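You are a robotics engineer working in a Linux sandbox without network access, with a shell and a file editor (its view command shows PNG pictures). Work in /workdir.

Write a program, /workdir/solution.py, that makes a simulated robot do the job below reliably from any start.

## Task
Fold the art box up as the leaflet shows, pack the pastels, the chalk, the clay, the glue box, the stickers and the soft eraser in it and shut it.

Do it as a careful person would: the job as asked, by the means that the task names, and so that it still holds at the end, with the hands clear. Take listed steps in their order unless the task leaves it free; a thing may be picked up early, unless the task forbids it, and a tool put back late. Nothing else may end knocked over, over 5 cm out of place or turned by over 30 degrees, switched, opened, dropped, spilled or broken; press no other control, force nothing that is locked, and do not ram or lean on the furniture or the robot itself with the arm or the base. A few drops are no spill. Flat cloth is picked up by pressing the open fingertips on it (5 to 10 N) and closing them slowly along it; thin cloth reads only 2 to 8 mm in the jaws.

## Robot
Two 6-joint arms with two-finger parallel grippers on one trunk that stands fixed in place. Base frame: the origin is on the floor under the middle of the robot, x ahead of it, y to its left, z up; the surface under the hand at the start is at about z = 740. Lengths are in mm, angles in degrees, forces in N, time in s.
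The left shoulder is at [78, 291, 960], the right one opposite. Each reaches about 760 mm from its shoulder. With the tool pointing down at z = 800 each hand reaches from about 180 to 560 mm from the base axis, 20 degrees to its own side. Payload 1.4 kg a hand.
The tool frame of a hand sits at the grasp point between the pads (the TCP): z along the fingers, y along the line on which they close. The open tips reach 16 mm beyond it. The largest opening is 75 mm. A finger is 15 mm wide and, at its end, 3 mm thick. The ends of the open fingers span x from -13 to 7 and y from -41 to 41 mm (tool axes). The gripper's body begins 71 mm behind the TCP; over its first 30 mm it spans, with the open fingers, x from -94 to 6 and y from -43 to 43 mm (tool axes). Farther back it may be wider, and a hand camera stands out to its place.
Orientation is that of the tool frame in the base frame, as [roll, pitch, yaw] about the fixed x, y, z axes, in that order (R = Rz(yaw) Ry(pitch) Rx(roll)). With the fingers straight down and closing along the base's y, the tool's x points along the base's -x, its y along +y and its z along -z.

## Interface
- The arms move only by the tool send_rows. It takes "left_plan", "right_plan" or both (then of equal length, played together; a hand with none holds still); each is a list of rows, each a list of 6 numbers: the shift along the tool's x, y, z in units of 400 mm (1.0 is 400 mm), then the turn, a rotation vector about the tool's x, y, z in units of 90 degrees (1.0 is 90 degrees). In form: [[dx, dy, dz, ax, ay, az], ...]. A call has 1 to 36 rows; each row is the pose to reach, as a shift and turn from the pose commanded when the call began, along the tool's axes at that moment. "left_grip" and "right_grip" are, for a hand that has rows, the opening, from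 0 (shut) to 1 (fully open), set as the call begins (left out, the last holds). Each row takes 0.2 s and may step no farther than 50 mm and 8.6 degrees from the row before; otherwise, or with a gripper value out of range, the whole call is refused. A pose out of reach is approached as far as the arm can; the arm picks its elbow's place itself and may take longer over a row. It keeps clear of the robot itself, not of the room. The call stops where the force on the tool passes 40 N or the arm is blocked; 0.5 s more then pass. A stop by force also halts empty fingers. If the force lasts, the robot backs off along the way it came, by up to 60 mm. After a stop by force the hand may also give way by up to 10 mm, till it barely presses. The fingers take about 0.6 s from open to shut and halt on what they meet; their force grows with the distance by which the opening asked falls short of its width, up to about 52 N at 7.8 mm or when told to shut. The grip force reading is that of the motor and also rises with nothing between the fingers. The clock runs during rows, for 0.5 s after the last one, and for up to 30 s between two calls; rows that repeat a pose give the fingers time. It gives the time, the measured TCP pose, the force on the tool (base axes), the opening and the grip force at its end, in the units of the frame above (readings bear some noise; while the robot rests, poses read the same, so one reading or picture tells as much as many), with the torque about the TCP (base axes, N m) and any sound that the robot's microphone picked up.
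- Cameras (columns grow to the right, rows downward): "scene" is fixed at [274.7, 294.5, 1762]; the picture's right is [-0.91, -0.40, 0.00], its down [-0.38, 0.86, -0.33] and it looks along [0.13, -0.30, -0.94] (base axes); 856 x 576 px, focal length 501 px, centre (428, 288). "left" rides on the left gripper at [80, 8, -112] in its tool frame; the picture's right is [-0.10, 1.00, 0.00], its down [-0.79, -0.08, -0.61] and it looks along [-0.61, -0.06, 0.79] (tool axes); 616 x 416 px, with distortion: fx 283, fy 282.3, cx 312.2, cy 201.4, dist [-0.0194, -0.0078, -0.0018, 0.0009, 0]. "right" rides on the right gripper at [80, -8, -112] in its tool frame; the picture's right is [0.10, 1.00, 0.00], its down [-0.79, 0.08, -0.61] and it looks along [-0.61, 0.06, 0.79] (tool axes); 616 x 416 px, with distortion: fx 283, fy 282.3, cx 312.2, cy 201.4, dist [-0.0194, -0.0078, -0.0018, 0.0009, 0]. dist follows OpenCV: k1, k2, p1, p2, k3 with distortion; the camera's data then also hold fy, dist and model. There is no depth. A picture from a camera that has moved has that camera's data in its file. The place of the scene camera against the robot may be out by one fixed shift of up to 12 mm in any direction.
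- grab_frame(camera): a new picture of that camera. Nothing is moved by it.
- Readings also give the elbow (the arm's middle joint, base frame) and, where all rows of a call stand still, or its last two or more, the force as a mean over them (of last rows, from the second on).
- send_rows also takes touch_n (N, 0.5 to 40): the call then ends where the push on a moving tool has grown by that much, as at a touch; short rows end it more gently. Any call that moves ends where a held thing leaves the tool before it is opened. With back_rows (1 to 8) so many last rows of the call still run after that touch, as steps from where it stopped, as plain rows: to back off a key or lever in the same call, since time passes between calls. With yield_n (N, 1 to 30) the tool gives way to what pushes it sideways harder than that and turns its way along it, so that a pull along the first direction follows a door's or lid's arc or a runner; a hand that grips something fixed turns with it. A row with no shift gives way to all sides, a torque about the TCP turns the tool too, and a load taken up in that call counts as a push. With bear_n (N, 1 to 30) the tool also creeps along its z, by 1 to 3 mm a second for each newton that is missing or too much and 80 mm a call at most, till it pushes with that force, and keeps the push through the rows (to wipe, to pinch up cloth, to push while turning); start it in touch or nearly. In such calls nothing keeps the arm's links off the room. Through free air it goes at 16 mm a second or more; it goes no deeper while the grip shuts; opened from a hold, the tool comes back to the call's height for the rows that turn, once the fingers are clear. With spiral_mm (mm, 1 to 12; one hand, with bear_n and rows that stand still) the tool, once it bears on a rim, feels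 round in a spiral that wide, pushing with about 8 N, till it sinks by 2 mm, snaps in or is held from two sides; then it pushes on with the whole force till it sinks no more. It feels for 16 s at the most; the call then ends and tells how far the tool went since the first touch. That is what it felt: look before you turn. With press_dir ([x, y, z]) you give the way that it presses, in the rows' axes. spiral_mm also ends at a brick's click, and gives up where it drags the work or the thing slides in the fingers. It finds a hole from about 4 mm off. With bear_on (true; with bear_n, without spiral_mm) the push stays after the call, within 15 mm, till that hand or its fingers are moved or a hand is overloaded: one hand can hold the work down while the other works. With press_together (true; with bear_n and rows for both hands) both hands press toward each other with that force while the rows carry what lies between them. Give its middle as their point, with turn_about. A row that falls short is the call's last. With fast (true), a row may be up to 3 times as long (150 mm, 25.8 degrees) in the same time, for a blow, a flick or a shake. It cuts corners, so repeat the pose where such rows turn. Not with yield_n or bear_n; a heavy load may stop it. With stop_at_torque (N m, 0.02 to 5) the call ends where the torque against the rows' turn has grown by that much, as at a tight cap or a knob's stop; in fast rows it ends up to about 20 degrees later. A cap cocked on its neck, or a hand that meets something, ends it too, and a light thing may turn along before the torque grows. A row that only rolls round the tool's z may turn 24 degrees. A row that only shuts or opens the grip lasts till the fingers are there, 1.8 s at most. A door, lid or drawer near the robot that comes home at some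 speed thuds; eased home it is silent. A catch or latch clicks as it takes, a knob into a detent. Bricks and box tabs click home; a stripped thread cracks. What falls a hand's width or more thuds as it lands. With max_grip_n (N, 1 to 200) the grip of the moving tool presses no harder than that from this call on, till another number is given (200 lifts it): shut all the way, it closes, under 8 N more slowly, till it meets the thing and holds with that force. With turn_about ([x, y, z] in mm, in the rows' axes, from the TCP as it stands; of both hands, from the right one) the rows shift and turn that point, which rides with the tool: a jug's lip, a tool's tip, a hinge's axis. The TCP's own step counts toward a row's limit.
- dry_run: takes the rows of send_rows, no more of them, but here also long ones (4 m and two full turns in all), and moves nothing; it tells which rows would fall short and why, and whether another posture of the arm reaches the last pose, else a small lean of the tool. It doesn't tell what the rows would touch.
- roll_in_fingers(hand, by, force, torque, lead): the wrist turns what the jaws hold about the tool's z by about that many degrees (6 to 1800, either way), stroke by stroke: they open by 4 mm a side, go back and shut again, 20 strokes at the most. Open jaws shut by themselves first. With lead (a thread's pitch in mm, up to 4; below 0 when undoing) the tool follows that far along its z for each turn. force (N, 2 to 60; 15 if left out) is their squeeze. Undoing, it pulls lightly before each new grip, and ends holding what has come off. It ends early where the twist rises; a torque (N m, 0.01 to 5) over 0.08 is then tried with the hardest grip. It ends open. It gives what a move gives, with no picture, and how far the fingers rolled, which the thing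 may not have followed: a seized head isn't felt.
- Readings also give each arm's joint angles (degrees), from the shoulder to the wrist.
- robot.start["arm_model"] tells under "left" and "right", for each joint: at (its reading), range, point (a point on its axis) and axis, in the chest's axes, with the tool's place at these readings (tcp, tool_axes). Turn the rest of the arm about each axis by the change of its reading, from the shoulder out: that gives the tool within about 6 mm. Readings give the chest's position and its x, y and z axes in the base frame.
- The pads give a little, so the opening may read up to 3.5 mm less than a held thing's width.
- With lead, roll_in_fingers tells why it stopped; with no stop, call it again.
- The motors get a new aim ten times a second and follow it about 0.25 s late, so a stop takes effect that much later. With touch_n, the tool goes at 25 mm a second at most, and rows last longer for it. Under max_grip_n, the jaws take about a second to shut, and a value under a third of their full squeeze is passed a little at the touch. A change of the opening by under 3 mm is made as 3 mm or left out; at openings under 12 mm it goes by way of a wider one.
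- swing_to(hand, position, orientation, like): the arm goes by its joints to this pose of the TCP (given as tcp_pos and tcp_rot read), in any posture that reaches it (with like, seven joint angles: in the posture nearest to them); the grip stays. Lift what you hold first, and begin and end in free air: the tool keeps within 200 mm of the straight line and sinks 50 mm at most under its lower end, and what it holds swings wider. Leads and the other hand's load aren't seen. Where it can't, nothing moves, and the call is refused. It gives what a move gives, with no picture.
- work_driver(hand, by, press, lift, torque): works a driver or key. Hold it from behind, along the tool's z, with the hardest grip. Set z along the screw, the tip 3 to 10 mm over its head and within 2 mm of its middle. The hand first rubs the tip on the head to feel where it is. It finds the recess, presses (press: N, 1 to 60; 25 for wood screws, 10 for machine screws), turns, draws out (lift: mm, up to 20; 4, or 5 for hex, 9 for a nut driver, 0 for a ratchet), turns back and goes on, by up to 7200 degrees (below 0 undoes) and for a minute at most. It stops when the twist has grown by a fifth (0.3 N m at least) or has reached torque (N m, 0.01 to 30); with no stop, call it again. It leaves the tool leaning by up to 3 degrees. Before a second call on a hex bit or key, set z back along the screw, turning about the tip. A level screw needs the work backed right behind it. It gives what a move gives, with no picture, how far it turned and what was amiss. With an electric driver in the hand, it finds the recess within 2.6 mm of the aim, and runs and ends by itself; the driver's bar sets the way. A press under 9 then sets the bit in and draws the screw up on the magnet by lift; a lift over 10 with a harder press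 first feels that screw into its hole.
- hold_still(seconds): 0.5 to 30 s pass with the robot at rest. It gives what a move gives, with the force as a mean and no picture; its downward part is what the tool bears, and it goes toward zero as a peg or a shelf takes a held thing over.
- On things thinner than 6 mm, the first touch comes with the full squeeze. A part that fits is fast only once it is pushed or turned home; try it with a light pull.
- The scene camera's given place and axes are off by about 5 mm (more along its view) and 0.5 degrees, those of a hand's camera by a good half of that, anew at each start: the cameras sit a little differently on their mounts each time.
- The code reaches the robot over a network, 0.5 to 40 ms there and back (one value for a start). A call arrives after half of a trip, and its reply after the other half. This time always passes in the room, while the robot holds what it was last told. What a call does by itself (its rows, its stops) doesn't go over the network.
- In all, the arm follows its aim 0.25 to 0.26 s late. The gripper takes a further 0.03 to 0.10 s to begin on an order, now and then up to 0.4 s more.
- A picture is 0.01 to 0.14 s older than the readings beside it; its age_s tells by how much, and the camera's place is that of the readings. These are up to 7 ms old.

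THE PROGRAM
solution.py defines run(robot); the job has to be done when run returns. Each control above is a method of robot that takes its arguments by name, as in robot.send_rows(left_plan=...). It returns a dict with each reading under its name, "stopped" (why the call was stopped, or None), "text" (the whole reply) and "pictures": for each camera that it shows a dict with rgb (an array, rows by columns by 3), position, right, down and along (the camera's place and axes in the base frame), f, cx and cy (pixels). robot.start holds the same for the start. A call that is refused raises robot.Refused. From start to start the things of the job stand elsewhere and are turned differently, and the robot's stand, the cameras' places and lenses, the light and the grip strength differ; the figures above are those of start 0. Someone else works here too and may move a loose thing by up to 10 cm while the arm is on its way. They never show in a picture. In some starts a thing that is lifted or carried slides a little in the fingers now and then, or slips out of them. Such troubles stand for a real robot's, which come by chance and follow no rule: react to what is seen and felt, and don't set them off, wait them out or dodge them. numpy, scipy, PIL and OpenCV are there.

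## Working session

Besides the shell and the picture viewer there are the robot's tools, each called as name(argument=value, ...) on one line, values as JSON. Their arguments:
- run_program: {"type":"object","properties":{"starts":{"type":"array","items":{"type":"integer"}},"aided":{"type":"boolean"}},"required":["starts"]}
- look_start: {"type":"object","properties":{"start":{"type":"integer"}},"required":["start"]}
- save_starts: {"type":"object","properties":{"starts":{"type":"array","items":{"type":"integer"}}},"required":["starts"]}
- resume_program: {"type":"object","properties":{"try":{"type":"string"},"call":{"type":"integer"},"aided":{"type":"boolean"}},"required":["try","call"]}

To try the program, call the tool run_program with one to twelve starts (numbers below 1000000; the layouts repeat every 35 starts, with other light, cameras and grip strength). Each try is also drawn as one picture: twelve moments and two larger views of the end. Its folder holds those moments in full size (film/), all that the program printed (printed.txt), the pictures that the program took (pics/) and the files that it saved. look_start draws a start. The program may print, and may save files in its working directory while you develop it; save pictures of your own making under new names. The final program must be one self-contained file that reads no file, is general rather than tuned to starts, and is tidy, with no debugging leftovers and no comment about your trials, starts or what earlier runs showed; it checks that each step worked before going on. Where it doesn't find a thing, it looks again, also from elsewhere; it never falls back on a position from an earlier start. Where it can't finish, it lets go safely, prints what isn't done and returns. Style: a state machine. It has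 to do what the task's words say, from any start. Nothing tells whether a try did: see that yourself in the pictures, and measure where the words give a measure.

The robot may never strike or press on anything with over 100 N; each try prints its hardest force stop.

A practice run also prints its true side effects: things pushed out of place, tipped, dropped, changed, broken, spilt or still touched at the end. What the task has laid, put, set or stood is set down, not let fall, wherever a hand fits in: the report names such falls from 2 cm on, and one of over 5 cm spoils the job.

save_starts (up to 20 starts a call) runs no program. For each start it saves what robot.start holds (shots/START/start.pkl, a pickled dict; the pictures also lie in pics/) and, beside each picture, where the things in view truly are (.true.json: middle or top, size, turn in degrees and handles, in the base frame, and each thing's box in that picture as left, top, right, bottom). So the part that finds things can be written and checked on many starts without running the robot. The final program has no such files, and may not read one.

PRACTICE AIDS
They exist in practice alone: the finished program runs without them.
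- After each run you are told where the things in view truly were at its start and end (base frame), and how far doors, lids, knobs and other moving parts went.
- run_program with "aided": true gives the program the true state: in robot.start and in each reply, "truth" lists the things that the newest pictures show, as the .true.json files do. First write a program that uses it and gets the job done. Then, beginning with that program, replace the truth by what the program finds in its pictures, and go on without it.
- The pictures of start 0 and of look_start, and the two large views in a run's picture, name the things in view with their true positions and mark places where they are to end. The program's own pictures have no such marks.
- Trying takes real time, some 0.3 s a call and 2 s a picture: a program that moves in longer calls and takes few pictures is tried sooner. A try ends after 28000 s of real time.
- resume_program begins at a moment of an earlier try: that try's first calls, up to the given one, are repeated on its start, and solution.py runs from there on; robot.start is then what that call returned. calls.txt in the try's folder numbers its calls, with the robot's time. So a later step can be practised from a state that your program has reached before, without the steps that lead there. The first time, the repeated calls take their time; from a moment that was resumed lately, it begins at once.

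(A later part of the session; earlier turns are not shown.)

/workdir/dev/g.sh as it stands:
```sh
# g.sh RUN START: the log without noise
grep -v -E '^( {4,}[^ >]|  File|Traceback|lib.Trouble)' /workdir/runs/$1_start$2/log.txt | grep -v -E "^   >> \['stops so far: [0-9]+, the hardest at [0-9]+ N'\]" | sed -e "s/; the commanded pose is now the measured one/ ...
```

```bash
cd /workdir; cat src/j_work.py
```

```text
# ---------------------------------------------------------------- working on the box

class Worker(Lookout):
    """Plans and does the single moves on the box."""
    hold = None  # the right hand's pose in the box's frame while it holds the front wall
    pressing = False  # whether the left hand holds the floor down
    locked = False  # whether the front wall is locked

    def follow(self, arm, path, opening=None, **options):
        """Moves through steps that are given in the box's frame."""
        self.go({arm: steps(path, self.box.floor)}, {} if opening is None else {arm: opening}, **options)

    def follow_both(self, left_path, right_path, openings=(), **options):
        self.go({self.left: steps(left_path, self.box.floor), self.right: steps(right_path, self.box.floor)}, openings, **options)

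    def approach(self, arm, path, opening):
        self.travel(arm, self.box.floor @ steps(path)[0].pose, opening)

    def lift_off(self, arm, height=60):
        self.go({arm: [up(arm.pose, 5), up(arm.pose, height)]})

    def hold_down(self, arm, path, opening):
        self.approach(arm, path, opening)
        self.follow(arm, path[1], wait=1)
        self.follow(arm, path[2:], stride=5, wait=1)

    def hook(self, arm, path):
        self.approach(arm, path, HOOK_OPENING)
        self.follow(arm, path[1], wait=1)
        self.follow(arm, path[2:4], stride=5, wait=1)
        self.follow(arm, path[4:6], stride=5, wait=1)
        self.follow(arm, path[6:], stride=8, turn=5)

    def settle(self, arm, T):
        """Goes to a pose close by and takes out what the arm's friction leaves it short by; gives the shift that this took."""
        self.go({arm: T}, stride=10, wait=1)
        miss = (T[:3, 3] - arm.pose[:3, 3]) * [1, 1, 0]
        if np.linalg.norm(miss) > 1.5:
            self.go({arm: pose(miss) @ T}, wait=1)
        return pose(miss)

    def drag(self, paths, checks=()):
        """Draws something along the table under the shut fingers of one hand or both.

        It ends early if at one of the steps in checks the fingers have come off.
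        """
        for arm in filter(paths.get, (self.right, self.left)):
            self.grip(arm, 0, 1)
            self.travel(arm, paths[arm][0].pose)
            paths[arm] = steps(paths[arm], self.settle(arm, paths[arm][1].pose))
        self.go({arm: path[2] for arm, path in paths.items()}, stride=5, wait=1)
        [self.rep('poked', arm) for arm in paths]
        for first, last in zip((3, *checks), (*checks, None)):
            if all(arm.pose[2, 3] > arm.goal[2, 3] - 12 for arm in paths):
                self.go({arm: path[first:last] for arm, path in paths.items()}, stride=10, turn=3, wait=2)
                [self.rep('drawn', arm) for arm in paths]
        self.go({arm: [up(arm.pose, 3), up(arm.pose, 40)] for arm in paths}, stride=8)

    def drag_margin(self, arm, poses, force):
        """The margins of the commands that draw something through some poses, and of the joints as the hand is lifted off."""
        q = arm.pushing(arm.solve(poses)[0], pull_along(poses, force))
        return np.min([slack_of(q) + 4, arm.trunk_room(q) - 16, arm.solve(up(poses, 40))[1] + 4], 0)

    def best_pokes(self, arm, floors, rows):
        """The poses of a hand that stays on one spot of the flat card as far as it can while the box goes through some places."""
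        def flat_under(spot):
            return any(abs(self.box[name][2, 2]) > 0.995 and outside(self.box.corners(name)[:, :2], app(self.box.floor, spot)) < -10
                       for name in NAMES)

        best = -np.inf, []
        for spot, stance in itertools.product(filter(flat_under, itertools.product((0, -65, 65), rows, [CARD / 2])), STANCES):
            points = np.array([app(floor, spot) for floor in floors])
            poses = pokes(arm, points, *stance)
            margins = np.minimum(self.drag_margin(arm, poses, 12), self.table.depth(points) - 15)
            if margins[0] > 6:
                margins = np.min([margins] + [self.margin(arm, up(poses, height), 0, skip=['partner']) for height in (0, 40)], 0)
            count = (margins > 6).cumprod().sum()
            worth = 30 * count + margins[:count].min(initial=20) + (abs(spot[1]) - abs(spot[0])) / 12 - abs(stance[0]) / 4
            best = max(best, (worth, poses[:count]), key=lambda pair: pair[0])
        return best[1]

    def plan_drag(self, place):
        """The places through which the box can be drawn toward a place, and the hands' poses.

        The box lags behind the fingers, so they go farther than it is to. One hand alone cannot turn it.
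        """
        here, front, back, lag = self.box.floor, (-115, -55), (113, 175, 230, 280), 0.8
        for goal, rows in ((place, {self.left: back, self.right: front}), (pose(place[:3, 3], here[:3, :3]), {self.right: front + (55,)})):
            travel = max(np.linalg.norm(app(goal, spot) - app(here, spot)) for spot in ([0, -115, 0], [0, 280, 0]))
            parts = np.linspace(0, np.clip(230 / (travel + 1), 0.5, 1 / lag), 9)
            poses = {arm: self.best_pokes(arm, [blend(here, goal, part) for part in parts], rows[arm]) for arm in rows}
            count = min(map(len, poses.values())) if len(rows) > 1 else min(len(poses[self.right]), 4)
            if count > 2:
                return [blend(here, goal, lag * part) for part in parts[:count]], {arm: path[:count] for arm, path in poses.items()}
        raise NoWay('the hands cannot draw the box to its place')

    def drag_box(self, floors, poses, force):
        self.drag({arm: drag_path(path, force) for arm, path in poses.items()})
        self.box, self.pressing = self.box.but(floors[-1]), False
        self.look(2.5 * ON_TABLE)

    def hold_floor(self, place):
        """Holds the floor down with the left hand; a box that has strayed from its place is drawn back first."""
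        if (gap(self.box.floor, place) > [35, 8]).any():
            self.lift_off(self.left, 70 * self.pressing)
            self.drag_box(*self.plan_drag(place), 10)
            self.rest(self.right)
        if not self.pressing:
            on_top = (opening for opening in (OPEN, 50, 25) if self.table.depth(app(self.box.floor, [-opening / 2 - 4, 84, 0])) > 28)
            self.hold_down(self.left, FLOOR_PRESS, next(on_top, 0))
            self.pressing = True

    def hold_front(self):
        if self.hold is None:
            self.approach(self.right, up(FRONT_HOLD, 55), 28)
            self.follow(self.right, FRONT_HOLD, wait=1)
            self.grip(self.right, 0, max_grip_n=200)
            self.rep('front', self.right)
            if not 5 < self.right.opening < 14:
                raise Trouble('the front wall is not in the jaws')
            self.hold = FRONT_HOLD
        if self.pressing:
            self.lift_off(self.left, 70)
            self.pressing = False

    def release_front(self):
        if self.hold is not None:
            self.grip(self.right, 30)
            self.lift_off(self.right, 55)
            self.hold = None

    def room_for(self, box, fixed_only=False):
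        """The least room round a box."""
        rim = rim_of(box)[::4]
        return min(block.room(rim, 0).min() for block in [TRUNK, self.table] + ([] if fixed_only else self.things()))

    def leeway(self, box):
        """What it is worth that a box leaves room round itself, and over each thing for a hand."""
        rim = rim_of(box)[::4]
        return min(self.room_for(box), 40) / 5 + sum(min(block.room(rim * [1, 1, 0] + [0, 0, block.pose[2, 3]], 0).min() - 60, 0) / 4 for block in self.things())

    def places(self, wanted=None):
        """Where the box could be put, each place with its worth: the nearer to the wanted place or to where it is, the better.

        At a wanted place it is let go, so the table has to reach under its back wall, where the lid weighs on it.
        """
        here = self.box.floor
        if self.hold is None:
            shifts = itertools.product((0, 7, 14, 21), (0, -12, 12)) if self.pressing else [(0, 0)]
            return [(-5 * any(shift) - np.hypot(*shift) / 8, pose([*shift, 0]) @ here) for shift in shifts]
        grid = itertools.product(range(345, 521, 25), range(-180, 96, 25), range(-38, 46, 8))
        places = [T for T in itertools.starmap(on_table, grid) if self.table.depth(T[:3, 3]) > 70]
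        if wanted is None:
            return [(0, here)] + [(-3 - gap(here, T) @ [0.02, 0.1], T) for T in places]
        return [(self.leeway(self.box.but(T)) - gap(wanted, T) @ [0.1, 0.25] + min(self.table.depth(app(T, [0, 100, 0])) - 35, 0), T)
                for T in [here] + places]

    def best_way(self, arm, ways, places=None):
        """The best of some ways to do a step: (worth, place for the box, way), or None."""
        partner, options, best = self.other(arm), [], None
        costs, spots = map(np.array, zip(*places or [(0, self.box.floor)]))

        @functools.cache
        def free(k):
            boxes = (self.box.but(blend(self.box.floor, spots[k], part)) for part in (1, 0.7, 0.35))
            return k == 0 or min(self.room_for(box, fixed_only=self.pressing) for box in boxes) > 12

        for way in ways:
            if self.hold is not None and way.partner is None:
                way = way._replace(partner=[box.floor @ self.hold for box in way.states])
            slack = arm.solve(spots[:, None] @ poses_of(way.path))[1].min(1)
            if way.partner:
                slack = np.minimum(slack, partner.solve(spots[:, None] @ np.array(way.partner))[1].min(1))
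            options += [(way.worth + costs[k], min(slack[k], 12), k, way) for k in np.flatnonzero(slack > 2)]
        options = (option for option in sorted(options, key=lambda option: -option[0] - option[1]) if free(option[2]))
        for worth, margin, k, way in itertools.islice(options, 1500):
            least = max(2, best[0] - worth) if best else 2
            if best and margin <= least:
                break
            postures = arm.solve(spots[k] @ poses_of(way.path))[0]
            others = partner.solve(spots[k] @ np.array(way.partner))[0] if way.partner else [None] * len(postures)
            for box, q, opening, other in list(zip(way.states, postures, way.openings, others))[::-1]:
                box = box.but(spots[k] @ box.floor)
                margin = min(margin, self.room(arm, q, opening, box, other, PANELS))
                if other is not None and margin > least:
                    margin = min(margin, self.room(partner, other, 20, touching=PANELS, skip=[*PANELS, 'partner']))
                if self.hold is not None and margin > least:
                    margin = min(margin, self.room_for(box))
                if margin <= least:
                    break
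            else:
                best = worth + margin, spots[k], way
        return best

    def choose(self, arm, ways, wanted=None):
        """Chooses one of some ways to do a step and a place for the box, and takes the box there."""
        for _ in range(4):
            best = self.best_way(arm, ways, self.places(wanted))
            if best is None:
                break
            _, place, way = best
            self.log('plan', round(best[0]), *[(place[:2, 3].round(), round(yaw_of(place)))] * int(gap(place, self.box.floor).max() > 0.1))
            if gap(place, self.box.floor).max() < 0.1:
                return way
            if not self.pressing:
                self.present(place)
                return way
            self.nudge(place)
            if self.best_way(arm, [way]):
                return way
        raise NoWay(f'the {arm.name} hand cannot reach its work')

    def nudge(self, place):
        """Slides the box a little way under the hand that holds it down; the soft arm has to go some way farther."""
        shift = place[:3, 3] - self.box.floor[:3, 3]
        poses, force = [self.left.goal, pose(shift + 8 * unit(shift)) @ self.left.goal], FLOOR_PRESS[-1].force
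        self.go({self.left: drag_path(poses, 12)[2:]}, stride=5, wait=2)
        self.go({self.left: Step(pose(shift) @ poses[0], force)}, stride=5, wait=1)
        self.box = self.box.but(place)
        self.look()

    def present(self, place):
        """Slides the box to a place by its front wall, its back raised off the table."""
        lift = 12 if self.box.angles['back'] < 15 else 3
        self.travel(self.left, pose([330, 380, 960], FRONT_GRIP))
        self.go({self.right: [floor @ self.hold for floor in (tilted(self.box.floor, lift), tilted(place, lift), place)]},
                turn=5, wait=1)
        self.box = self.box.but(place)
        self.look(back=(-5, 60))

    def slip_over(self, arm, grip):
        self.travel(arm, grip @ pose([0, 0, -FOLD_ENTRY]), FOLD_OPENING)
        self.go({arm: grip}, wait=1)

    def fold(self, arm, panel, ways, dwell=0):
        """Grips a panel, takes the box through the states of one of the ways, and lets go.

        A crease that is folded right over is held there for dwell rows, so that it springs back less.
        """
        way = self.choose(arm, ways)
        grip = inv(way.states[1][panel]) @ way.path[1].pose
        states = [box.but(self.box.floor @ box.floor) for box in way.states[1:-1]]
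        if gap(states[0].floor, self.box.floor)[1] > 5:
            self.go({self.right: states[0].floor @ self.hold}, turn=4, wait=1)
            self.box = self.box.but(states[0].floor)
            self.look(IN_HAND, back=(-20, 10))

        def both(states):
            paths = {arm: [box[panel] @ grip for box in states]}
            return paths if self.hold is None else {**paths, self.right: [box.floor @ self.hold for box in states]}

        self.slip_over(arm, self.box[panel] @ grip)
        self.go(both(states[:1]), {arm: 0}, wait=3, max_grip_n=200)
        self.rep('grip', arm)
        if arm.opening < 1:
            raise Trouble(f'the {panel.replace("_", " ")} is not in the jaws')
        self.go(both(states[1:13]), wait=1 + dwell * (states[12].angles[panel] > 135))
        self.rep('bent', arm)
        self.go(both(states[13:]), wait=1)
        self.box = states[-1]
        self.grip(arm, 12, 2)
        self.grip(arm, 25, 1)
        self.go({arm: arm.goal @ pose([0, 0, -FOLD_ENTRY])})

    def sweep(self, arm, way):
        self.approach(arm, way.path, way.openings[0])
        self.follow(arm, way.path[1], wait=1)
        for opening, stage in itertools.groupby(zip(way.openings[2:], way.path[2:]), key=lambda pair: pair[0]):
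            self.follow(arm, [step for _, step in stage], opening, stride=10, wait=0 if opening else 2, max_grip_n=200)
            self.rep(f'swept {opening}', arm)


# ---------------------------------------------------------------- moving things

GRIP_FORCE, DRAW_FORCE, OVER_WALLS = 12, 9, 62
Load = namedtuple('Load', 'name pose size')  # what a hand carries, with its pose in the tool frame


class Mover(Worker):
    """Picks things up and sets them down."""

    def __init__(self, robot):
        super().__init__(robot)
        self.draws = Counter()  # how often each thing has been drawn

    def thing_margin(self, arm, poses, opening, name):
        """The margins of a hand that works on a thing while the other one rests."""
        partner = self.other(arm)
        return self.margin(arm, poses, opening, other=partner.solve(REST[partner.side])[0], touching=['floor'], skip=[name])

    def plan_move(self, name, targets, block=None):
        """The best arm, grasp and target (worth, pose) for moving a thing; None if there is none."""
        if not targets:
            return None
        block, best = block or self.blocks[name], (-np.inf, None)
        choices, (worths, goals) = grasps(block.size), map(np.array, zip(*targets))
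        for arm in (self.left, self.right):
            def margins(poses, openings, height):
                return np.minimum(np.min([self.thing_margin(arm, up(poses, h), openings, name) for h in (0, height / 2, height)], 0), 8)

            picks = margins(block.pose @ np.array([g.pose for g in choices]), [min(g.width + 26, OPEN) for g in choices], 40)
            for grasp, margin in sorted(zip(choices, picks), key=lambda pair: -pair[0].worth - pair[1]):
                if margin > 2 and grasp.worth + margin + worths.max() + 8 > best[0]:
                    puts = margins(goals @ grasp.held, grasp.width + 8, OVER_WALLS)
                    scores = np.where(puts > 0, grasp.worth + margin + worths + puts, -np.inf)
                    best = max(best, (scores.max(), (arm, grasp, goals[scores.argmax()])), key=lambda pair: pair[0])
        return best[1]

    def slides(self, name):
        """The free ways (worth, shifts, arm) along which one of the arms might draw a thing over the table."""
        others = [other.room for key, other in self.blocks.items() if key != name] + [functools.partial(self.box.room, skip=['floor'])]
        outline = self.blocks[name].outline()
        crowding = min([room(outline, 0).min() for room in others] + [self.table.depth(outline).min() - 10])
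        for turn, length in itertools.product(range(0, 360, 15), (25, 60, 100, 140, 180)):
            shifts = np.linspace(0, length, 7)[:, None] * Rz(turn)[:, 0]
            swept = outline + shifts[1:, None]
            rooms = np.min([room(swept, 0) for room in others] + [self.table.depth(swept) - 10], (0, 2))
            steady = min(*handle_on(self.blocks[name], shifts[-1])[1], 12)
            for arm in (self.left, self.right):
                awkward = stretch(arm, swept[-1].mean(0)) / 12 + max(stretch(arm, outline.mean(0)) - 250, 0) / 6
                if rooms.min() > min(10, crowding - 1):
                    yield min(rooms[-1], 40) / 3 + min(rooms.min(), 25) / 3 + 1.5 * steady - awkward - length / 50, shifts, arm

    def plan_draw(self, name, targets, tries):
        """The best way (arm, where the thing ends, the hand's poses) to draw a thing toward where it can be picked up, or None.

        The more tries there have been, the more it is left to chance, so that one that failed is not made over again.
        """
        block, fallback, random = self.blocks[name], None, np.random.default_rng(tries)

        def awkward(block):
            return min(stretch(arm, block.pose[:3, 3]) for arm in (self.left, self.right))

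        def strain(stance):
            return np.abs(stance) @ [0.17, 0.03, 0.03] + 8 * (abs(stance[0]) > 45)

        @functools.cache
        def stances(arm):
            toward = unit((arm.kin.base - block.pose[:3, 3]) * [1, 1, 0])
            points = np.outer((-12, 0, 12), toward) + up(block.pose, block.size[2] / 2)[:3, 3]
            margins = self.thing_margin(arm, np.array([pokes(arm, points, *stance) for stance in ALL_STANCES]), 0, name).max(1)
            worths = {stance: min(margin, 20) - strain(stance) for stance, margin in zip(ALL_STANCES, margins) if margin > 0}
            return sorted(worths, key=worths.get)[-25:]

        def ways(arm, shifts):
            toward = unit((arm.kin.base - block.pose[:3, 3]) * [1, 1, 0]) @ block.pose[:3, :2]
            middle, spare = handle_on(block, shifts[-1])
            offsets = [np.clip(part * toward, np.minimum(11 - spare, 0), np.maximum(spare - 11, 0)) for part in (0, 30, -30)]
            for offset, stance in itertools.product(offsets, stances(arm)):
                poses = pokes(arm, app(block.pose, [*middle + offset, block.size[2] / 2]) + shifts, *stance)
                margin = arm.solve(poses)[1].min() > 3 and min(self.drag_margin(arm, poses, DRAW_FORCE).min(), 15)
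                margin = margin > 3 and min(self.thing_margin(arm, poses, 0, name).min(), margin)
                if margin > 3:
                    yield margin - strain(stance) - np.linalg.norm(offset) / 4, poses

        for _, shifts, arm in sorted(self.slides(name), key=lambda slide: random.normal(0, 0.7 * tries) - slide[0])[:60]:
            _, poses = max(ways(arm, shifts), key=lambda way: way[0], default=(0, None))
            end = Block(pose(shifts[-1]) @ block.pose, block.size)
            if poses is not None and self.plan_move(name, targets, end):
                return arm, end, poses
            if poses is not None and awkward(end) < awkward(block) - 35:
                fallback = fallback or (arm, end, poses)
        return fallback

    def relays(self, name, targets):
        """Free places (worth, pose) close by, to which one hand can shift a thing so that it can be taken on to a target."""
        block = self.blocks[name]
        if not self.plan_move(name, [(0, block.pose)]):
            return []
        spots = [Block(pose([*block.pose[:2, 3] + shift, TABLE + block.size[2] / 2], Rz(yaw)), block.size)
                 for shift in itertools.product(range(-100, 101, 20), repeat=2) for yaw in range(0, 180, 45)]
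        spots = [spot for spot in spots if self.table.depth(spot.pose[:3, 3]) > 35
                 and min(other.room(spot.outline(), 0).min() for other in [self.box, *self.things(but=name)]) > 15]
        spots.sort(key=lambda spot: max(stretch(arm, spot.pose[:3, 3]) for arm in (self.left, self.right)))
        return [(0, spot.pose @ pose(R=Rz(yaw))) for spot in spots[:20] if self.plan_move(name, targets, spot) for yaw in (0, 180)]

    def hover(self, arm, T, opening):
        """Goes to where the hand's camera sees what lies at a grasp, and takes pictures."""
        poses = np.array([T @ pose([0, 0, -back]) for back in range(120, 39, -20)])
        margins = np.minimum(self.margin(arm, poses, opening), 8)
        if margins.max() < 0:
            return []
        self.travel(arm, poses[margins.argmax()], opening)
        return [self.see(arm.camera), self.see(self.scene)]

    def still_there(self, arm, name, T):
        """Looks at a thing from over a pose, and tells whether it lies as it was thought to."""
        before = self.blocks[name]
        self.rest(self.other(arm))
        self.find_again(name, self.hover(arm, T, OPEN))
        block = self.blocks[name] = self.blocks[name].aligned(before)
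        self.log('  pick', name, arm.side, gap(block.pose, before.pose))
        return block.size == before.size and (gap(block.pose, before.pose) < [8, 8]).all()

    def draw(self, name, arm, end, poses):
        before = self.blocks[name]
        if self.still_there(arm, name, poses[0]):
            self.drag({arm: drag_path(pose(self.blocks[name].pose[:3, 3] - before.pose[:3, 3]) @ poses, DRAW_FORCE)}, checks=(4, 6))
            self.blocks[name] = end
            self.find_again(name, self.hover(arm, poses[-1], OPEN))
            self.log('  drawn', name, gap(self.blocks[name].aligned(end).pose, end.pose))

    def grasp(self, name, arm, grasp):
        """Tries to pick a thing up, and tells whether it is in the hand."""
        if not self.still_there(arm, name, self.blocks[name].pose @ grasp.pose):
            return False
        T = self.blocks[name].pose @ grasp.pose
        self.travel(arm, up(T, 32), min(grasp.width + 26, OPEN))
        self.settle(arm, T)
        self.rep('at ' + name, arm)
        if arm.pose[2, 3] < T[2, 3] + 7:
            self.grip(arm, 0, 6, max_grip_n=GRIP_FORCE)
        if abs(arm.opening - grasp.width + 1.5) < 5:
            arm.load = Load(name, inv(grasp.held), self.blocks.pop(name).size)
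        else:
            self.grip(arm, min(grasp.width + 26, OPEN))
        self.go({arm: [up(T, 15), up(T, 40)]}, stride=10)
        self.rep('lifted', arm)
        return arm.load is not None

    def riders(self, name):
        """The things that lie on a thing."""
        block = self.blocks[name]
        return [key for key, other in self.blocks.items() if key in THINGS and other.bottom() > block.bottom() + 6
                and block.room(other.outline() * [1, 1, 0] + [0, 0, block.top()], 0).min() < 1]

    def bring_nearer(self, name, targets):
        """Shifts or draws a thing toward where it can be taken to a target; False if there is no way to."""
        relays = self.relays(name, targets)
        if self.plan_move(name, relays):
            return self.move_thing(name, relays)
        plan = self.plan_draw(name, targets, self.draws[name])
        if plan is not None:
            self.log('draw', name, self.blocks[name].pose[:2, 3].round(), plan[1].pose[:2, 3].round())
            self.draws[name] += 1
            self.draw(name, *plan)
        return plan is not None

    def pick(self, name, targets):
        """Picks a thing up, after freeing it and bringing it nearer if need be. Gives the arm, the grasp and the target, or None."""
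        for rider in self.riders(name):
            self.park(rider, [self.box])
        for _ in range(8):
            plan = self.plan_move(name, targets)
            if plan is None and not self.bring_nearer(name, targets):
                return None
            if plan is not None and self.grasp(name, *plan[:2]):
                return plan
        raise Trouble(f'the {name} does not come into the hand')

    def move_thing(self, name, targets):
        """Takes a thing to one of the targets and looks where it lies; False if there is no way to."""
        plan = self.pick(name, targets)
        if plan is None:
            return False
        arm, grasp, target = plan
        T, size = target @ grasp.held, arm.load.size
        self.travel(arm, up(T, OVER_WALLS))
        self.settle(arm, up(T, 12))
        self.go({arm: Step(pose((T[:3, 3] - arm.pose[:3, 3]) * [0.5, 0.5, 0]) @ T, (0, 0, -2))}, stride=4, wait=1)
        self.rep('put', arm)
        self.grip(arm, grasp.width + 8)
        arm.load, self.blocks[name] = None, Block(target, size)
        self.go({arm: [up(T, 20), up(T, OVER_WALLS)]}, stride=12)
        self.find_again(name, looks=1)
        self.log('  put', name, gap(self.blocks[name].aligned(Block(target, size)).pose, target))
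        return True

    def free_spots(self, name, boxes):
        """The best places (worth, pose) for a thing, clear of the box in these states: on the table, or else on another thing."""
        block, found = self.blocks[name], []
        radius, height = np.hypot(*block.size[:2]) / 2, block.size[2] / 2
        spots = np.array(list(itertools.product(range(130, 631, 20), range(-700, 701, 20), [TABLE + height])))
        room = np.min([other.room(spots, radius + 25 * (key == 'table')) for key, other in self.blocks.items() if key != name]
                      + [box.room(spots, radius + 10) for box in boxes] + [self.table.depth(spots) - radius + 5], 0)
        for arm in (self.left, self.right):
            worth = np.minimum(room, 40) / 4 - np.maximum(stretch(arm, spots), 70) / 10 - np.linalg.norm(spots - block.pose[:3, 3], axis=1) / 60
            worth[room <= 20] = -np.inf
            found += [(worth[k], pose(spots[k], Rz(yaw))) for k in np.argsort(-worth)[:25] if room[k] > 20 for yaw in range(0, 360, 90)]
        for key, base in self.blocks.items():
            if key in THINGS and key != name and base.size[1] >= 30 and base.bottom() < TABLE + 2 and not self.riders(key):
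                T = base.pose @ pose([0, 0, base.size[2] / 2 + height])
                if min(box.room(Block(T, block.size).outline() * [1, 1, 0] + [0, 0, TABLE], 0).min() for box in boxes) > 25:
                    found += [(-18 - gap(T, block.pose)[0] / 60, T @ pose(R=Rz(yaw))) for yaw in (0, 180)]
        return found

    def park(self, name, boxes):
        if not self.move_thing(name, self.free_spots(name, boxes)):
            raise Trouble(f'the {name} cannot be moved to a better place')

    def let_go(self, arm):
        """Frees a hand after trouble: what it carries is set down where it is, and it backs away."""
        load, arm.load = arm.load, None
        if load is not None:
            T = arm.pose @ load.pose
            self.blocks[load.name] = Block(pose([*T[:2, 3], TABLE + load.size[2] / 2], Rz(yaw_of(T))), load.size)
            if arm.opening > 20 and 'left the tool' not in str(self.reply['stopped']):
                with contextlib.suppress(Trouble):
                    self.go({arm: up(arm.pose, self.blocks[load.name].pose[2, 3] - T[2, 3])}, touch_n=6)
        with contextlib.suppress(Trouble):
            self.go({arm: arm.pose}, {arm: min(arm.opening + 20, OPEN)}, wait=3, max_grip_n=200)
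        if arm.pose[2, 3] < TABLE + 130:
            ways = np.array([up(arm.pose @ pose([0, 0, -back]), 60 - back) for back in (60, 40, 20, 0)])
            ways = steps(list(ways[np.argsort(-np.minimum(self.margin(arm, ways, arm.opening, touching=()), 10), kind='stable')]))
            try:
                self.go({arm: ways[0]}, stride=12)
            except Trouble:
                for way in ways:
                    with contextlib.suppress(Trouble, self.robot.Refused):
                        self.anchor(arm, arm.command_for(way))
                        break
        return load
```

```bash
cd /workdir; sh dev/g.sh 078 2215 170 | awk '/== set_box/{f=1} f' | head -150
```

```text
== set_box at call 357, 692 s, cpu 4.0
plan 9 (array([ 370., -130.]), 10)
SNAP 29 back 0.89 [ 370. -131.] 9 err [-0.4  0.2 -0.3] tilt 0 inner=93/96 back=24
== pack at call 362, 699 s, cpu 1.4
SNAP 30 look 0.89 [ 370. -131.] 9 err [-0.2 -0.  -0.6] tilt 0 inner=93/96
  found pastels [297.5 261.9 748.5] err [ 3.6 -0.4  0.5] 0 (92, 54, 17) tilt 0 views 2
  pick pastels left [1.7 0.3]
  at pastels: l tip [-10.  399.2   2.5] err [ 0.   0.3 -0.1] [ 0.1  0.3 -0.2] F [ 0.3 -1.2  0.5] w 75.0
  lifted: l tip [ -9.7 399.1  40. ] err [-2.1 -0.  -2.6] [ 0.1  0.5 -0. ] F [ 0.5 -0.1 -0.9] w 53.5
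CARRY depth 89 78 125 top 184
  put: l tip [-35.1  32.1   4.6] err [0.1 1.5 0.2] [ 0.3 -0.2 -0.2] F [ 0.3 -0.3  2.2] w 53.5
  found pastels [ 333.5 -104.8  751.3] err [ 1.2 -0.2  0.3] 0 (92, 54, 17) tilt 0 views 2
  put pastels [3.4 0.3]
== pack at call 385, 734 s, cpu 1.5
SNAP 31 look 0.86 [ 370. -130.] 9 err [ 0.2  0.6 -0.6] tilt 0 
  found chalk [613.9 293.4 750.5] err [ 2.2 -2.1  0.5] -2 (85, 36, 21) tilt 0 views 2
  pick chalk left [1.1 0.1]
  at chalk: l tip [308.8 377.1   6.6] err [ 0.4 -2.   1.8] [-0.1 -0.   0. ] F [ 0.3 -0.7 -0.2] w 62.4
   >> ['stopped in row 5 (left hand): the held thing left the tool']
PRINT pack: an arm was stopped in row 5 (left hand): the held thing left the tool
== recover at call 398, 749 s, cpu 0.9
SNAP 32 look 0.87 [ 371. -130.] 9 err [ 0.1  0.7 -0.4] tilt 0 inner=92/96
  found chalk [609.4 291.3 750.5] err [ 3.7 -1.2  0.5] -2 (85, 36, 21) tilt 0 views 4
== pack at call 411, 762 s, cpu 0.7
SNAP 33 look 0.84 [ 371. -130.] 10 err [ 0.8  0.5 -0.4] tilt 0 inner=92/96
  found chalk [609.5 290.3 750.5] err [ 3.8 -2.2  0.5] -1 (85, 36, 21) tilt 0 views 2
  pick chalk left [1.  0.6]
  at chalk: l tip [304.9 375.    6. ] err [ 1.6 -0.3  1.4] [-0.1 -0.2 -0.2] F [ 0.3 -0.7 -0. ] w 61.9
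  lifted: l tip [299.6 375.8  35.7] err [-5.1  0.9 -8.8] [ 0.2  1.  -0.2] F [-3.   0.  -0.7] w 35.7
CARRY depth 398 123 123 top 141
  put: l tip [-33.3  33.8  30.2] err [-2.   2.1  5.8] [ 0.3  0.3 -0.1] F [-0.5 -0.8  5.4] w 35.7
  found chalk [ 332.  -102.1  770.4] err [1.7 1.5 0.4] 0 (85, 36, 21) tilt 0 views 2
  put chalk [3.3 0.2]
== pack at call 430, 789 s, cpu 1.1
SNAP 34 look 0.87 [ 371. -130.] 10 err [ 0.8  0.5 -0.5] tilt 0 inner=92/96
  found glue box [ 355.  -446.6  750. ] err [ 1.2 -0.1  0. ] 0 (72, 40, 20) tilt 0 views 2
  pick glue box right [2.1 0.1]
  at glue box: r tip [ -67.1 -308.9    1.1] err [ 3.4  1.6 -0.2] [-0.1 -0.4  0.2] F [0.9 0.3 0.3] w 65.5
  lifted: r tip [ -68.9 -305.9   36.7] err [-0.4  3.6 -4.6] [0.4 0.1 0.3] F [ 0.  -0.5 -1.8] w 39.1
CARRY depth 149 149 213 top 122
  put: r tip [46.5  0.1  2.9] err [-4.   0.1 -1.5] [-0.3  0.8 -0.1] F [-1.3  0.3  3.2] w 39.1
  found glue box [ 416.4 -123.8  752.8] err [ 2.  -0.5 -0.2] 0 (72, 40, 20) tilt 0 views 2
  put glue box [3.6 1. ]
== pack at call 451, 819 s, cpu 1.2
SNAP 35 look 0.88 [ 371. -131.] 9 err [ 0.3 -0.2 -0.5] tilt 0 inner=93/96
  found stickers [ 442.4 -481.2  750. ] err [-0.5 -1.   0. ] 1 (50, 50, 20) tilt 0 views 2
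  pick stickers right [1.2 0.8]
  at stickers: r tip [  12.8 -356.4    0.1] err [ 3.9  2.2 -1.5] [ 0.2 -0.2 -0.2] F [ 0.8 -0.1  0.4] w 75.0
  lifted: r tip [  14.2 -355.1   34.9] err [ 1.2  2.3 -6.8] [0.3 0.2 0.1] F [ 0.8  0.1 -1.2] w 49.4
CARRY depth 230 175 210 top 121
  put: r tip [45.6 -0.9 25.5] err [-0.3  0.6  1.1] [-0.2  0.3  0.1] F [-0.3 -1.   2.3] w 49.4
  found stickers [ 414.5 -127.1  772.9] err [ 0.   0.2 -0.1] 1 (50, 50, 20) tilt 0 views 2
  put stickers [2.9 1.3]
== pack at call 471, 846 s, cpu 1.3
SNAP 36 look 0.87 [ 371. -130.] 9 err [-0.   0.2 -0.5] tilt 0 inner=93/96
draw clay [406. 357.] [442. 492.]
  found clay [406.  357.4 749. ] err [ 4.6 -0.3  0. ] 2 (75, 30, 18) tilt 0 views 2
  pick clay left [0.7 1. ]
  CLOSE left 1 [111.  468.1  16.2]
  poked: l tip [111.4 467.7  16.9] err [ 0.5 -0.3  0.7] [ 0.  -0.2 -0. ] F [0.3 0.8 9.8] w 0.0
  CLOSE left 1 [120.6 489.3  16.1]
  drawn: l tip [122.1 491.8  16.8] err [1.5 2.5 0.7] [ 0.6 -0.2 -0.1] F [-0.3 -1.9 10.7] w 0.0
  CLOSE left 1 [139.9 531.8  16.1]
  drawn: l tip [142.3 535.2  16.5] err [2.4 3.4 0.4] [ 1.1 -0.7 -0.3] F [-1.2 -2.7  9.5] w 0.0
  drawn: l tip [171.3 598.2  16. ] err [ 2.4  2.7 -0. ] [ 0.7 -0.9 -0.2] F [-1.2 -2.3  9.8] w 0.0
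  found clay [441.4 492.5 749. ] err [ 4.5 -0.4  0. ] 1 (75, 30, 18) tilt 0 views 2
  drawn clay [ 0.6 16.9]
  found clay [441.  494.5 749. ] err [4.1 1.7 0. ] -1 (75, 30, 18) tilt 0 views 2
  pick clay left [2.1 1. ]
  at clay: l tip [171.5 604.4   2.6] err [ 0.9 -0.8  1.6] [-0.1 -0.   0.3] F [ 0.1 -0.   0.3] w 56.7
  lifted: l tip [169.3 603.1  34.8] err [-3.  -1.7 -6.2] [-0.3  0.6 -0.2] F [-1.  -1.3 -0.2] w 29.4
CARRY depth 235 231 244 top 79
  put: l tip [180.3 608.6   1.3] err [-1.5 -0.   0.3] [-0.1  0.3  0.1] F [-1.7  0.9  1.9] w 29.4
  found clay [447.3 498.6 749. ] err [ 3.4 -0.2  0. ] 0 (75, 30, 18) tilt 0 views 2
  put clay [3.1 0.1]
== pack at call 505, 958 s, cpu 79.9
SNAP 37 look 0.83 [ 371. -130.] 10 err [ 0.8  0.1 -0.4] tilt 0 inner=93/96
  found soft eraser [ 525.  -393.6  748. ] err [-0.5 -0.8  0. ] 0 (60, 26, 16) tilt 0 views 2
  pick soft eraser right [0.5 0.9]
  at soft eraser: r tip [ 109.2 -283.9    3.9] err [3.1 3.1 2. ] [-0.1 -0.1  0.1] F [-0.6  0.5 -0.5] w 51.0
  lifted: r tip [ 107.6 -282.3   34.6] err [-0.4  2.7 -7.3] [0.4 0.5 0.2] F [-0.5  1.  -0.7] w 25.0
CARRY depth 320 320 324 top 79
  put: r tip [ 110.5 -290.9    1.2] err [-1.1  1.9 -0.7] [-0.1  0.4  0.1] F [-2.2  1.7  1.7] w 25.0
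  found soft eraser [ 526.7 -401.5  748. ] err [ 0.2 -0.6  0. ] 2 (60, 26, 16) tilt 0 views 2
  put soft eraser [3.6 1.6]
== pack at call 526, 1013 s, cpu 30.9
SNAP 38 look 0.89 [ 370. -130.] 9 err [-0.3  0.3 -0.8] tilt 0 inner=93/96
  found clay [447.2 499.4 749. ] err [3.3 0.5 0. ] 0 (75, 30, 18) tilt 0 views 2
  pick clay left [0.8 0.1]
  at clay: l tip [180.3 608.2   3.4] err [ 1.1 -0.3  2.8] [ 0.1 -0.3 -0. ] F [0.1 0.2 0.5] w 56.5
  lifted: l tip [176.9 607.5  33.1] err [-2.3 -1.  -7.5] [-0.1  0.6 -0. ] F [ 0.4 -0.4 -1.4] w 29.4
CARRY depth 243 243 244 top 79
  put: l tip [181.3 607.9  -0.9] err [-1.8 -1.  -1.5] [ 0.   0.2 -0. ] F [-1.7 -1.6  1.6] w 29.4
  found clay [449.7 498.8 749. ] err [ 3.8 -0.   0. ] 0 (75, 30, 18) tilt 0 views 2
  put clay [1.2 0.2]
== pack at call 546, 1069 s, cpu 29.6
SNAP 39 look 0.84 [ 371. -130.] 10 err [ 0.7  0.6 -0.5] tilt 0 inner=93/96
  found soft eraser [ 527.1 -401.9  748. ] err [ 0.6 -1.1  0. ] 2 (60, 26, 16) tilt 0 views 2
  pick soft eraser right [0.6 0.3]
  at soft eraser: r tip [ 110.1 -293.1    3.7] err [3.6 2.9 1.6] [-0.1 -0.2  0. ] F [0.1 0.2 0.8] w 53.5
  lifted: r tip [ 109.4 -291.7   33.8] err [ 0.6  2.2 -8.3] [0.3 0.7 0.3] F [ 0.2 -0.5  0. ] w 25.2
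CARRY depth 323 323 324 top 79
  put: r tip [ 110.3 -289.7    1.6] err [-2.5  3.6 -0.5] [0.6 0.6 0.1] F [-1.7 -0.   2.4] w 25.2
  found soft eraser [ 527.  -397.4  748. ] err [0.4 1.5 0. ] 0 (60, 26, 16) tilt 0 views 2
  put soft eraser [4.  1.4]
== pack at call 567, 1123 s, cpu 28.2
SNAP 40 look 0.85 [ 371. -131.] 9 err [ 0.6 -0.2 -0.6] tilt 0 inner=92/96
  found clay [449.2 498.7 749. ] err [ 3.3 -0.2  0. ] 0 (75, 30, 18) tilt 0 views 2
  pick clay left [0.5 0.1]
  at clay: l tip [181.9 608.2   4.7] err [1.2 0.1 4.2] [ 0.  -0.2  0. ] F [ 0.6 -0.5  0.5] w 57.1
  lifted: l tip [178.3 607.1  33.9] err [-2.4 -1.1 -6.7] [-0.1  0.6 -0.1] F [ 0.3  0.4 -0.8] w 29.4
CARRY depth 244 244 244 top 79
  put: l tip [181.8 608.2   2.3] err [ 0.5 -0.9  1.7] [ 0.1 -0.  -0.1] F [0.3 0.5 3. ] w 29.4
  found clay [450.5 497.9 749. ] err [3.7 0.1 0. ] 0 (75, 30, 18) tilt 0 views 2
  put clay [2.2 0.4]
== pack at call 586, 1176 s, cpu 27.6
SNAP 41 look 0.84 [ 371. -130.] 10 err [ 0.9  0.2 -0.4] tilt 0 inner=92/96
  found soft eraser [ 526.5 -399.3  748. ] err [-0.1 -0.4  0. ] 1 (60, 26, 16) tilt 0 views 2
  pick soft eraser right [2.  0.5]
  at soft eraser: r tip [ 107.6 -290.     0.2] err [ 1.9  2.3 -1.9] [ 0.2  0.1 -0.1] F [1.3 0.7 0.3] w 51.0
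  lifted: r tip [ 108.  -288.    35.3] err [-0.3  2.9 -6.9] [0.2 0.4 0.3] F [ 1.8 -0.  -1.1] w 25.4
CARRY depth 322 322 324 top 79
  put: r tip [ 109.7 -288.1   -0.4] err [-2.7  5.  -2.6] [ 0.6  0.5 -0.1] F [-1.8  1.1  0.6] w 25.4
  found soft eraser [ 526.3 -397.   748. ] err [-0.3  0.8  0. ] 1 (60, 26, 16) tilt 0 views 2
  put soft eraser [4.8 0.6]
== pack at call 607, 1230 s, cpu 28.3
SNAP 42 look 0.85 [ 370. -130.] 9 err [ 0.   0.5 -0.7] tilt 0 inner=92/96
  found clay [450.5 497.5 749. ] err [ 3.6 -0.4  0. ] 0 (75, 30, 18) tilt 0 views 2
  pick clay left [0.4 0.1]
  at clay: l tip [182.4 606.1   3.6] err [ 0.7 -0.2  3.3] [ 0.  -0.3 -0.1] F [0.4 0.5 0.1] w 56.9
  lifted: l tip [179.5 605.2  33.4] err [-2.3 -1.1 -6.9] [-0.3  0.7 -0.1] F [ 0.  -0.4 -2.4] w 29.4
CARRY depth 244 244 244 top 79
  put: l tip [182.  607.8  -0.2] err [ 0.1 -0.9 -0.6] [-0.1 -0.2 -0.1] F [0.3 0.1 2.1] w 29.4
  found clay [451.5 498.5 749. ] err [ 3.7 -0.3  0. ] 0 (75, 30, 18) tilt 0 views 2
  put clay [2.1 0. ]
== pack at call 627, 1285 s, cpu 29.3
SNAP 43 look 0.84 [ 371. -130.] 10 err [ 0.8  0.2 -0.4] tilt 0 inner=92/96
  found soft eraser [ 526.3 -399.3  748. ] err [-0.3 -1.5  0. ] 1 (60, 26, 16) tilt 0 views 2
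  pick soft eraser right [2.3 0.8]
  at soft eraser: r tip [ 108.2 -290.5    0.5] err [ 3.   2.9 -1.7] [ 0.  -0.2 -0. ] F [2.2 0.  2. ] w 53.3
  lifted: r tip [ 108.2 -289.8   35.1] err [ 0.   1.1 -7.2] [ 0.3  0.5 -0. ] F [ 2.5 -0.8 -1.3] w 25.2
CARRY depth 322 322 324 top 79
  put: r tip [ 109.5 -288.9   -0.3] err [-2.8  4.1 -2.6] [0.7 0.5 0. ] F [0.6 0.  2.3] w 25.2
  found soft eraser [ 526.5 -396.9  748. ] err [ 0.9 -0.1  0. ] 1 (60, 26, 16) tilt 0 views 2
  put soft eraser [4.7 1. ]
== pack at call 648, 1338 s, cpu 27.3
SNAP 44 look 0.84 [ 370. -130.] 9 err [-0.   0.4 -0.7] tilt 0 inner=92/96
  found clay [451.5 498.4 749. ] err [ 3.6 -0.4  0. ] 0 (75, 30, 18) tilt 0 views 2
  pick clay left [0.1 0.3]
  at clay: l tip [183.  607.2   3.9] err [0.1 0.  3.6] [ 0.1 -0.3 -0. ] F [-0.4  0.4 -0.1] w 56.9
```

```bash
cd /workdir; cat src/h_moves.py | sed -n 200,330p; cat dev/ck.py; cat dev/fake.py | head -120
```

```text
    """One finger sweeps an ear round into the box, and the jaws press it flat on its side wall."""
    box = placed(box)
    side, end = np.sign(box[ear][:2, 3])
    R = aim([0, -sin(lean) * end, -cos(lean)], [0, camera * end, 0])
    start = min(box.angles[ear], 20)
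    stages = [(start, 24, 62)] + [(angle, 11, 62) for angle in np.linspace(start, 135, 9)]
    path = []
    for angle, clear, opening in stages:
        frame, point = box.but(**{ear: angle})[ear], (-7, np.sign(-side * R[0, 1]) * (opening / 2 + 5), TIP[2] - 18)
        push = 0.5 + max(angle, 0) / 150 if clear < 20 else 0
        path.append(Step(tip_at([*app(frame, [35, 0, -clear])[:2], 46], R, point), frame[:3, 2] * push, point))
    shut = tip_at([side * 100, end * 47, 28], R)
    angles, _, openings = zip(stages[0], *stages, (178, 0, 0), (90, 0, 40))
    return Way(lean * camera / 30, [box.but(**{ear: angle}) for angle in angles],
               [Step(up(path[0].pose, 55))] + path + [Step(shut), Step(up(shut, 60))], openings)


def sweep_ways(box, ear):
    return [sweep_way(box, ear, lean, camera) for lean in (0, 15, 30) for camera in (1, -1)]


# the back wall's and the lid's angles, the fingertips' distance from the lid's crease and from its face, their lean and push
LID_RAISING = ((45, 0, 142, 11, 60, 0.3), (60, 4, 135, 5, 60, 0.5), (70, 8, 110, 4, 58, 0.8), (80, 10, 85, 4, 56, 1),
               (90, 12, 70, 4, 55, 1.5))
LID_LOWERING = ((90, 22, 75, 4, 55, 1.8), (90, 35, 85, 4, 52, 1.9), (90, 50, 100, 4, 46, 1.9), (90, 63, 112, 3, 40, 1.9))
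LID_TUCKING = ((90, 70, 116, 3, 35, 5), (90, 78, 118, 3, 35, 8))
HORN_OPENING, HORN_LEANS = 21, (44, 20)


def lid_step(box, heading, back, lid, along, clear, lean, force):
    """The shut fingers push on the lid's outer face."""
    face = placed(box).but(back=back, lid=lid)['lid']
    return Step(tip_at(app(face, [along, 0, -clear]), Rz(heading) @ Rx(-lean) @ FRONT_GRIP), face[:3, 2] * force)


def horn_step(lean, depth=8, push=0, press=0):
    """The leaning jaws straddle the front wall: one finger stops the box, and the other is a shoehorn for the flap."""
    point = (0, HORN_OPENING / 2, TIP[2] - depth)
    return Step(tip_at([0, -78.4, 54.5], Rx(lean) @ FRONT_GRIP, point), (0, push, -press), point)


def closing_ways(box):
    """The left hand's ways to push the lid shut, with what the right hand does meanwhile."""
    ways, box = [], placed(box)
    stages = [(box.angles['back'], 0, 145, 22, 60, 0), *LID_RAISING, *LID_LOWERING, *LID_TUCKING, (90, 90, 118, 2, 35, 0)]
    states = [box.but(back=back, lid=lid) for back, lid, *_ in stages[:1] + stages]
    far, steep = (horn_step(lean).pose for lean in HORN_LEANS)
    partner = [FRONT_HOLD] * (2 + len(LID_RAISING)) + [far] * len(LID_LOWERING) + [steep] * len(LID_TUCKING) + [far @ pose([0, 0, -35])]
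    for heading in (0, -15, 15, -30, 30):
        path = [lid_step(box, heading, *stage) for stage in stages]
        ways.append(Way(-abs(heading) / 4, states, [Step(path[0].pose @ pose([0, 0, -45]))] + path, [0] * len(states), partner))
    return ways


FRONT_HOOKS = (0, 30, 60)


@functools.cache
def tray_ways(along):
    """What the right hand has to do to make the tray, while the left holds it: for each step, the ways of which it needs one."""
    flat = Box(np.eye(4))
    tray = flat.but(near=89, far=89, front=44)
    paths = [sum(side_push_paths(flat.but(far=20), 'far'), []), sum(side_push_paths(flat.but(near=62), 'near'), []),
             sum([path for path, _ in roll_paths(tray)], []) + [clamp_step(29, -13), clamp_step(36)], front_hook_path(along)]
    choices = [[Way(0, [flat] * len(path), path, [HOOK_OPENING] * len(path))] for path in paths]
    for ear in ('far_front_ear', 'near_front_ear'):
        choices += [ear_ways(tray.but(front=0, **{ear: now}), ear, [end]) for now, end in ((-38, 70), (45, 140))]
    return [[way._replace(partner=[FLOOR_PRESS[-1].pose] * len(way.path)) for way in ways] for ways in choices]


@functools.cache
def low_sweep(along):
    """The balls (x, y, z, radius) of the right hand that pass low over the table as it makes the tray."""
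    hand = Kinematics('right').hand(HOOK_OPENING)
    swept = np.vstack([np.c_[app(T, hand[:, :3]), hand[:, 3]] for ways in tray_ways(along)[:4] for T in poses_of(ways[0].path)])
    return swept[swept[:, 2] - swept[:, 3] < 30]


Grasp = namedtuple('Grasp', 'worth pose held width')  # the hand in the thing's frame as it comes, and as it holds it


def grasps(size):
    """The ways to grip a lying thing from above."""
    found = []
    for turn, pitch, roll in itertools.product((0, 90, 180, 270), (0, -12, 12, -24, 24, -34, 34, -43, 43), (0, -7, 7, -14, 14)):
        width = size[1 - turn // 90 % 2]
        if width < 62 and width * abs(sin(roll)) < size[2] - 7:
            point = 0, 0, 3 + 7 * abs(sin(pitch)) + width / 2 * abs(sin(roll)) - size[2] / 2
            worth = -abs(pitch) / 5 - abs(roll) / 2 - (width - size[1]) / 8
            found.append(Grasp(worth, tip_at(point, hand_down(turn, pitch, roll)), tip_at(point, hand_down(turn, pitch)), width))
    return found


# How the fingers may stand on something: how far they point away from the shoulder, the hand's spin, and the lean's bearing.
STANCES = [(pitch, 0, 0) for pitch in (0, -15, 18, 32)] + list(itertools.product([41], (0, 90, -90), [0]))
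ALL_STANCES = [(pitch, spin, turn) for pitch in (-50, -42, -30, -15, 0, 18, 32, 42, 50, 60) for spin in (0, 20, -20, 50, -50, 70, -70, 90, -90)
               for turn in (0, 15, -15, 30, -30, 45, -45, 60, -60) if abs(pitch) < 45 or abs(spin) == 90]  # the others slip


def stretch(arm, points):
    """How much nearer to an arm's shoulder or farther from it points lie than is best for it."""
    return np.abs(np.linalg.norm((points - arm.kin.base)[..., :2], axis=-1) - 420)


def pokes(arm, points, pitch, spin, turn):
    """The shut fingers on each of some points, in one stance; they touch with their lower edge."""
    headings = [bearing(point - arm.kin.base) + turn for point in points]
    return np.array([tip_at(point + Rz(heading) @ [6 * sin(pitch), 0, 4 * abs(sin(pitch))], hand_down(heading, pitch, 0, spin))
                     for point, heading in zip(points, headings)])


def handle_on(block, way):
    """Where on its top a thing is best pressed to draw it along a way without tipping it, and by how much that may be missed."""
    lead = 0.9 * block.size[2] * unit(way) @ block.pose[:3, :2]  # so far ahead of the fingers the thing bears on the table
    return -lead / 2, (block.size[:2] - np.abs(lead)) / 2


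def pull_along(poses, force):
    return force * (DOWN + 0.4 * unit(app(poses[-1], TIP) - app(poses[0], TIP) + 1e-6))


def drag_path(poses, force):
    """The fingers come down on something, press on it and draw it along."""
    pull = pull_along(poses, force)
    return steps([up(poses[0], 40), up(poses[0], 8), Step(poses[0], force * DOWN)] + [Step(T, pull) for T in poses[1:]])
import sys; sys.path.insert(0,'/workdir/dev')
from mk2 import *
import harness2,io
harness2.LOG[0]=io.StringIO()
def load(run,state,k=0):
    f=sorted(glob.glob(f'/workdir/runs/{run}/k2_{state}_*.pkl'),key=lambda f:float(f.split('_')[-1][:-4]))[k]; ck=pickle.load(open(f,'rb'))
    j=MockJob.__new__(MockJob); j.draws=Counter(); j.__dict__.update(ck['d']); j.robot=Count(Mock(),ck['n']); j.mock=True
    for a in (j.left,j.right): a.__dict__.setdefault('holding',False)
    return j
if __name__=='__main__':
  for s in (18,14,0,2,13,25,32):
    j=load(f'058_start{s}','front_ears'); w,place,way=j.best_way(j.right,ear_ways(j.box,'far_front_ear'))
    out=[]
    for k in (9,11,12,13):
        T=place@way.path[k].pose; q=j.right.solve(T)[0]; c,r=j.right.kin.balls(q,3); c2,r2=j.left.kin.balls(j.left.q,60)
        D=np.linalg.norm(c[:,None]-c2,axis=-1)-r[:,None]-r2; a,b=np.unravel_index(D.argmin(),D.shape)
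        tr=j.table.room(c,r); out.append((k,round(D.min()),int(a),int(b),round(tr.min()),int(tr.argmin())))
    print(s,round(w),out,q, app(inv(place),c[40]))
"""a survey checkpoint for every layout from its start pictures and the truth -> /tmp/fake/S.pkl"""
from mk2 import *
os.makedirs('/tmp/fake',exist_ok=True)
FE=Table.front_edge
for n in map(int,sys.argv[1:]):
    m=Mock(); m.start=shots.start(n); T=shots.truth(n); j=MockJob.__new__(MockJob); j.mock=True; Body.__init__(j,m)
    if cos(T['art box']['yaw'])<0: j.reset(-1)
    T={t['name']:t for t in mirror_truth(list(T.values()),j.mirror)}; box=Box(floor_from(T,None))
    balls=[np.concatenate(p) for p in zip(*[a.kin.balls(a.q,a.opening) for a in (j.left,j.right)])]
    V=[View(c,m.start['pictures'][c.name] if j.mirror==1 else reflected(m.start['pictures'][c.name]),balls) for c in (j.scene,j.left.camera,j.right.camera)]
    for v in V:
        if v.camera.arm: v.pose=v.pose@swivel(box,v,8)[0]
        refine(box,[v],{},(20,14,9,6,4,2),np.repeat([8,3] if v.camera.arm else [8,.5],3),outline=True)
        f,c=support(box,[v]); v.good=not v.camera.arm or f>max(25,.6*c)
    for k in THINGS:
        if k in T: j.blocks[k]=Block(pose([*T[k]['centre'][:2],740+THINGS[k].size[2]/2],Rz(T[k]['yaw'])),THINGS[k].size)
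    if n not in (4,7):
        def fe(votes,blank):
            near=(np.linalg.norm(GRID-blank.floor[:2,3],axis=-1)<520)&(votes!=0)
            sc={e:votes[near][GRID[near][:,0]>e].sum()-votes[near][GRID[near][:,0]<=e].sum() for e in (205,255,305,355)}
            return pose([max(sc,key=sc.get),0,740])
        Table.front_edge=staticmethod(fe)
    else: Table.front_edge=staticmethod(FE)
    j.box=box; j.table=Table([v for v in V if v.good],box,list(j.blocks.values())); j.blocks['table']=j.table
    for a in (j.left,j.right): a.command=a.goal=pose([330,-300*a.kin.sign,960],FRONT_GRIP); a.q=a.kin.inverse(a.goal)[0]; a.reported=a.plain.forward(a.q); a.adrift=False
    print(n,[k for k in THINGS if k not in T],box.floor[:2,3].round(),round(yaw_of(box.floor)),j.table.pose[:2,3].round(),round(yaw_of(j.table.pose)),[(w[:2].round(1).tolist(),round(e)) for w,e in j.table.walls])
    pickle.dump({k:v for k,v in j.__dict__.items() if k!='robot'},open(f'/tmp/fake/{n}.pkl','wb'))
```

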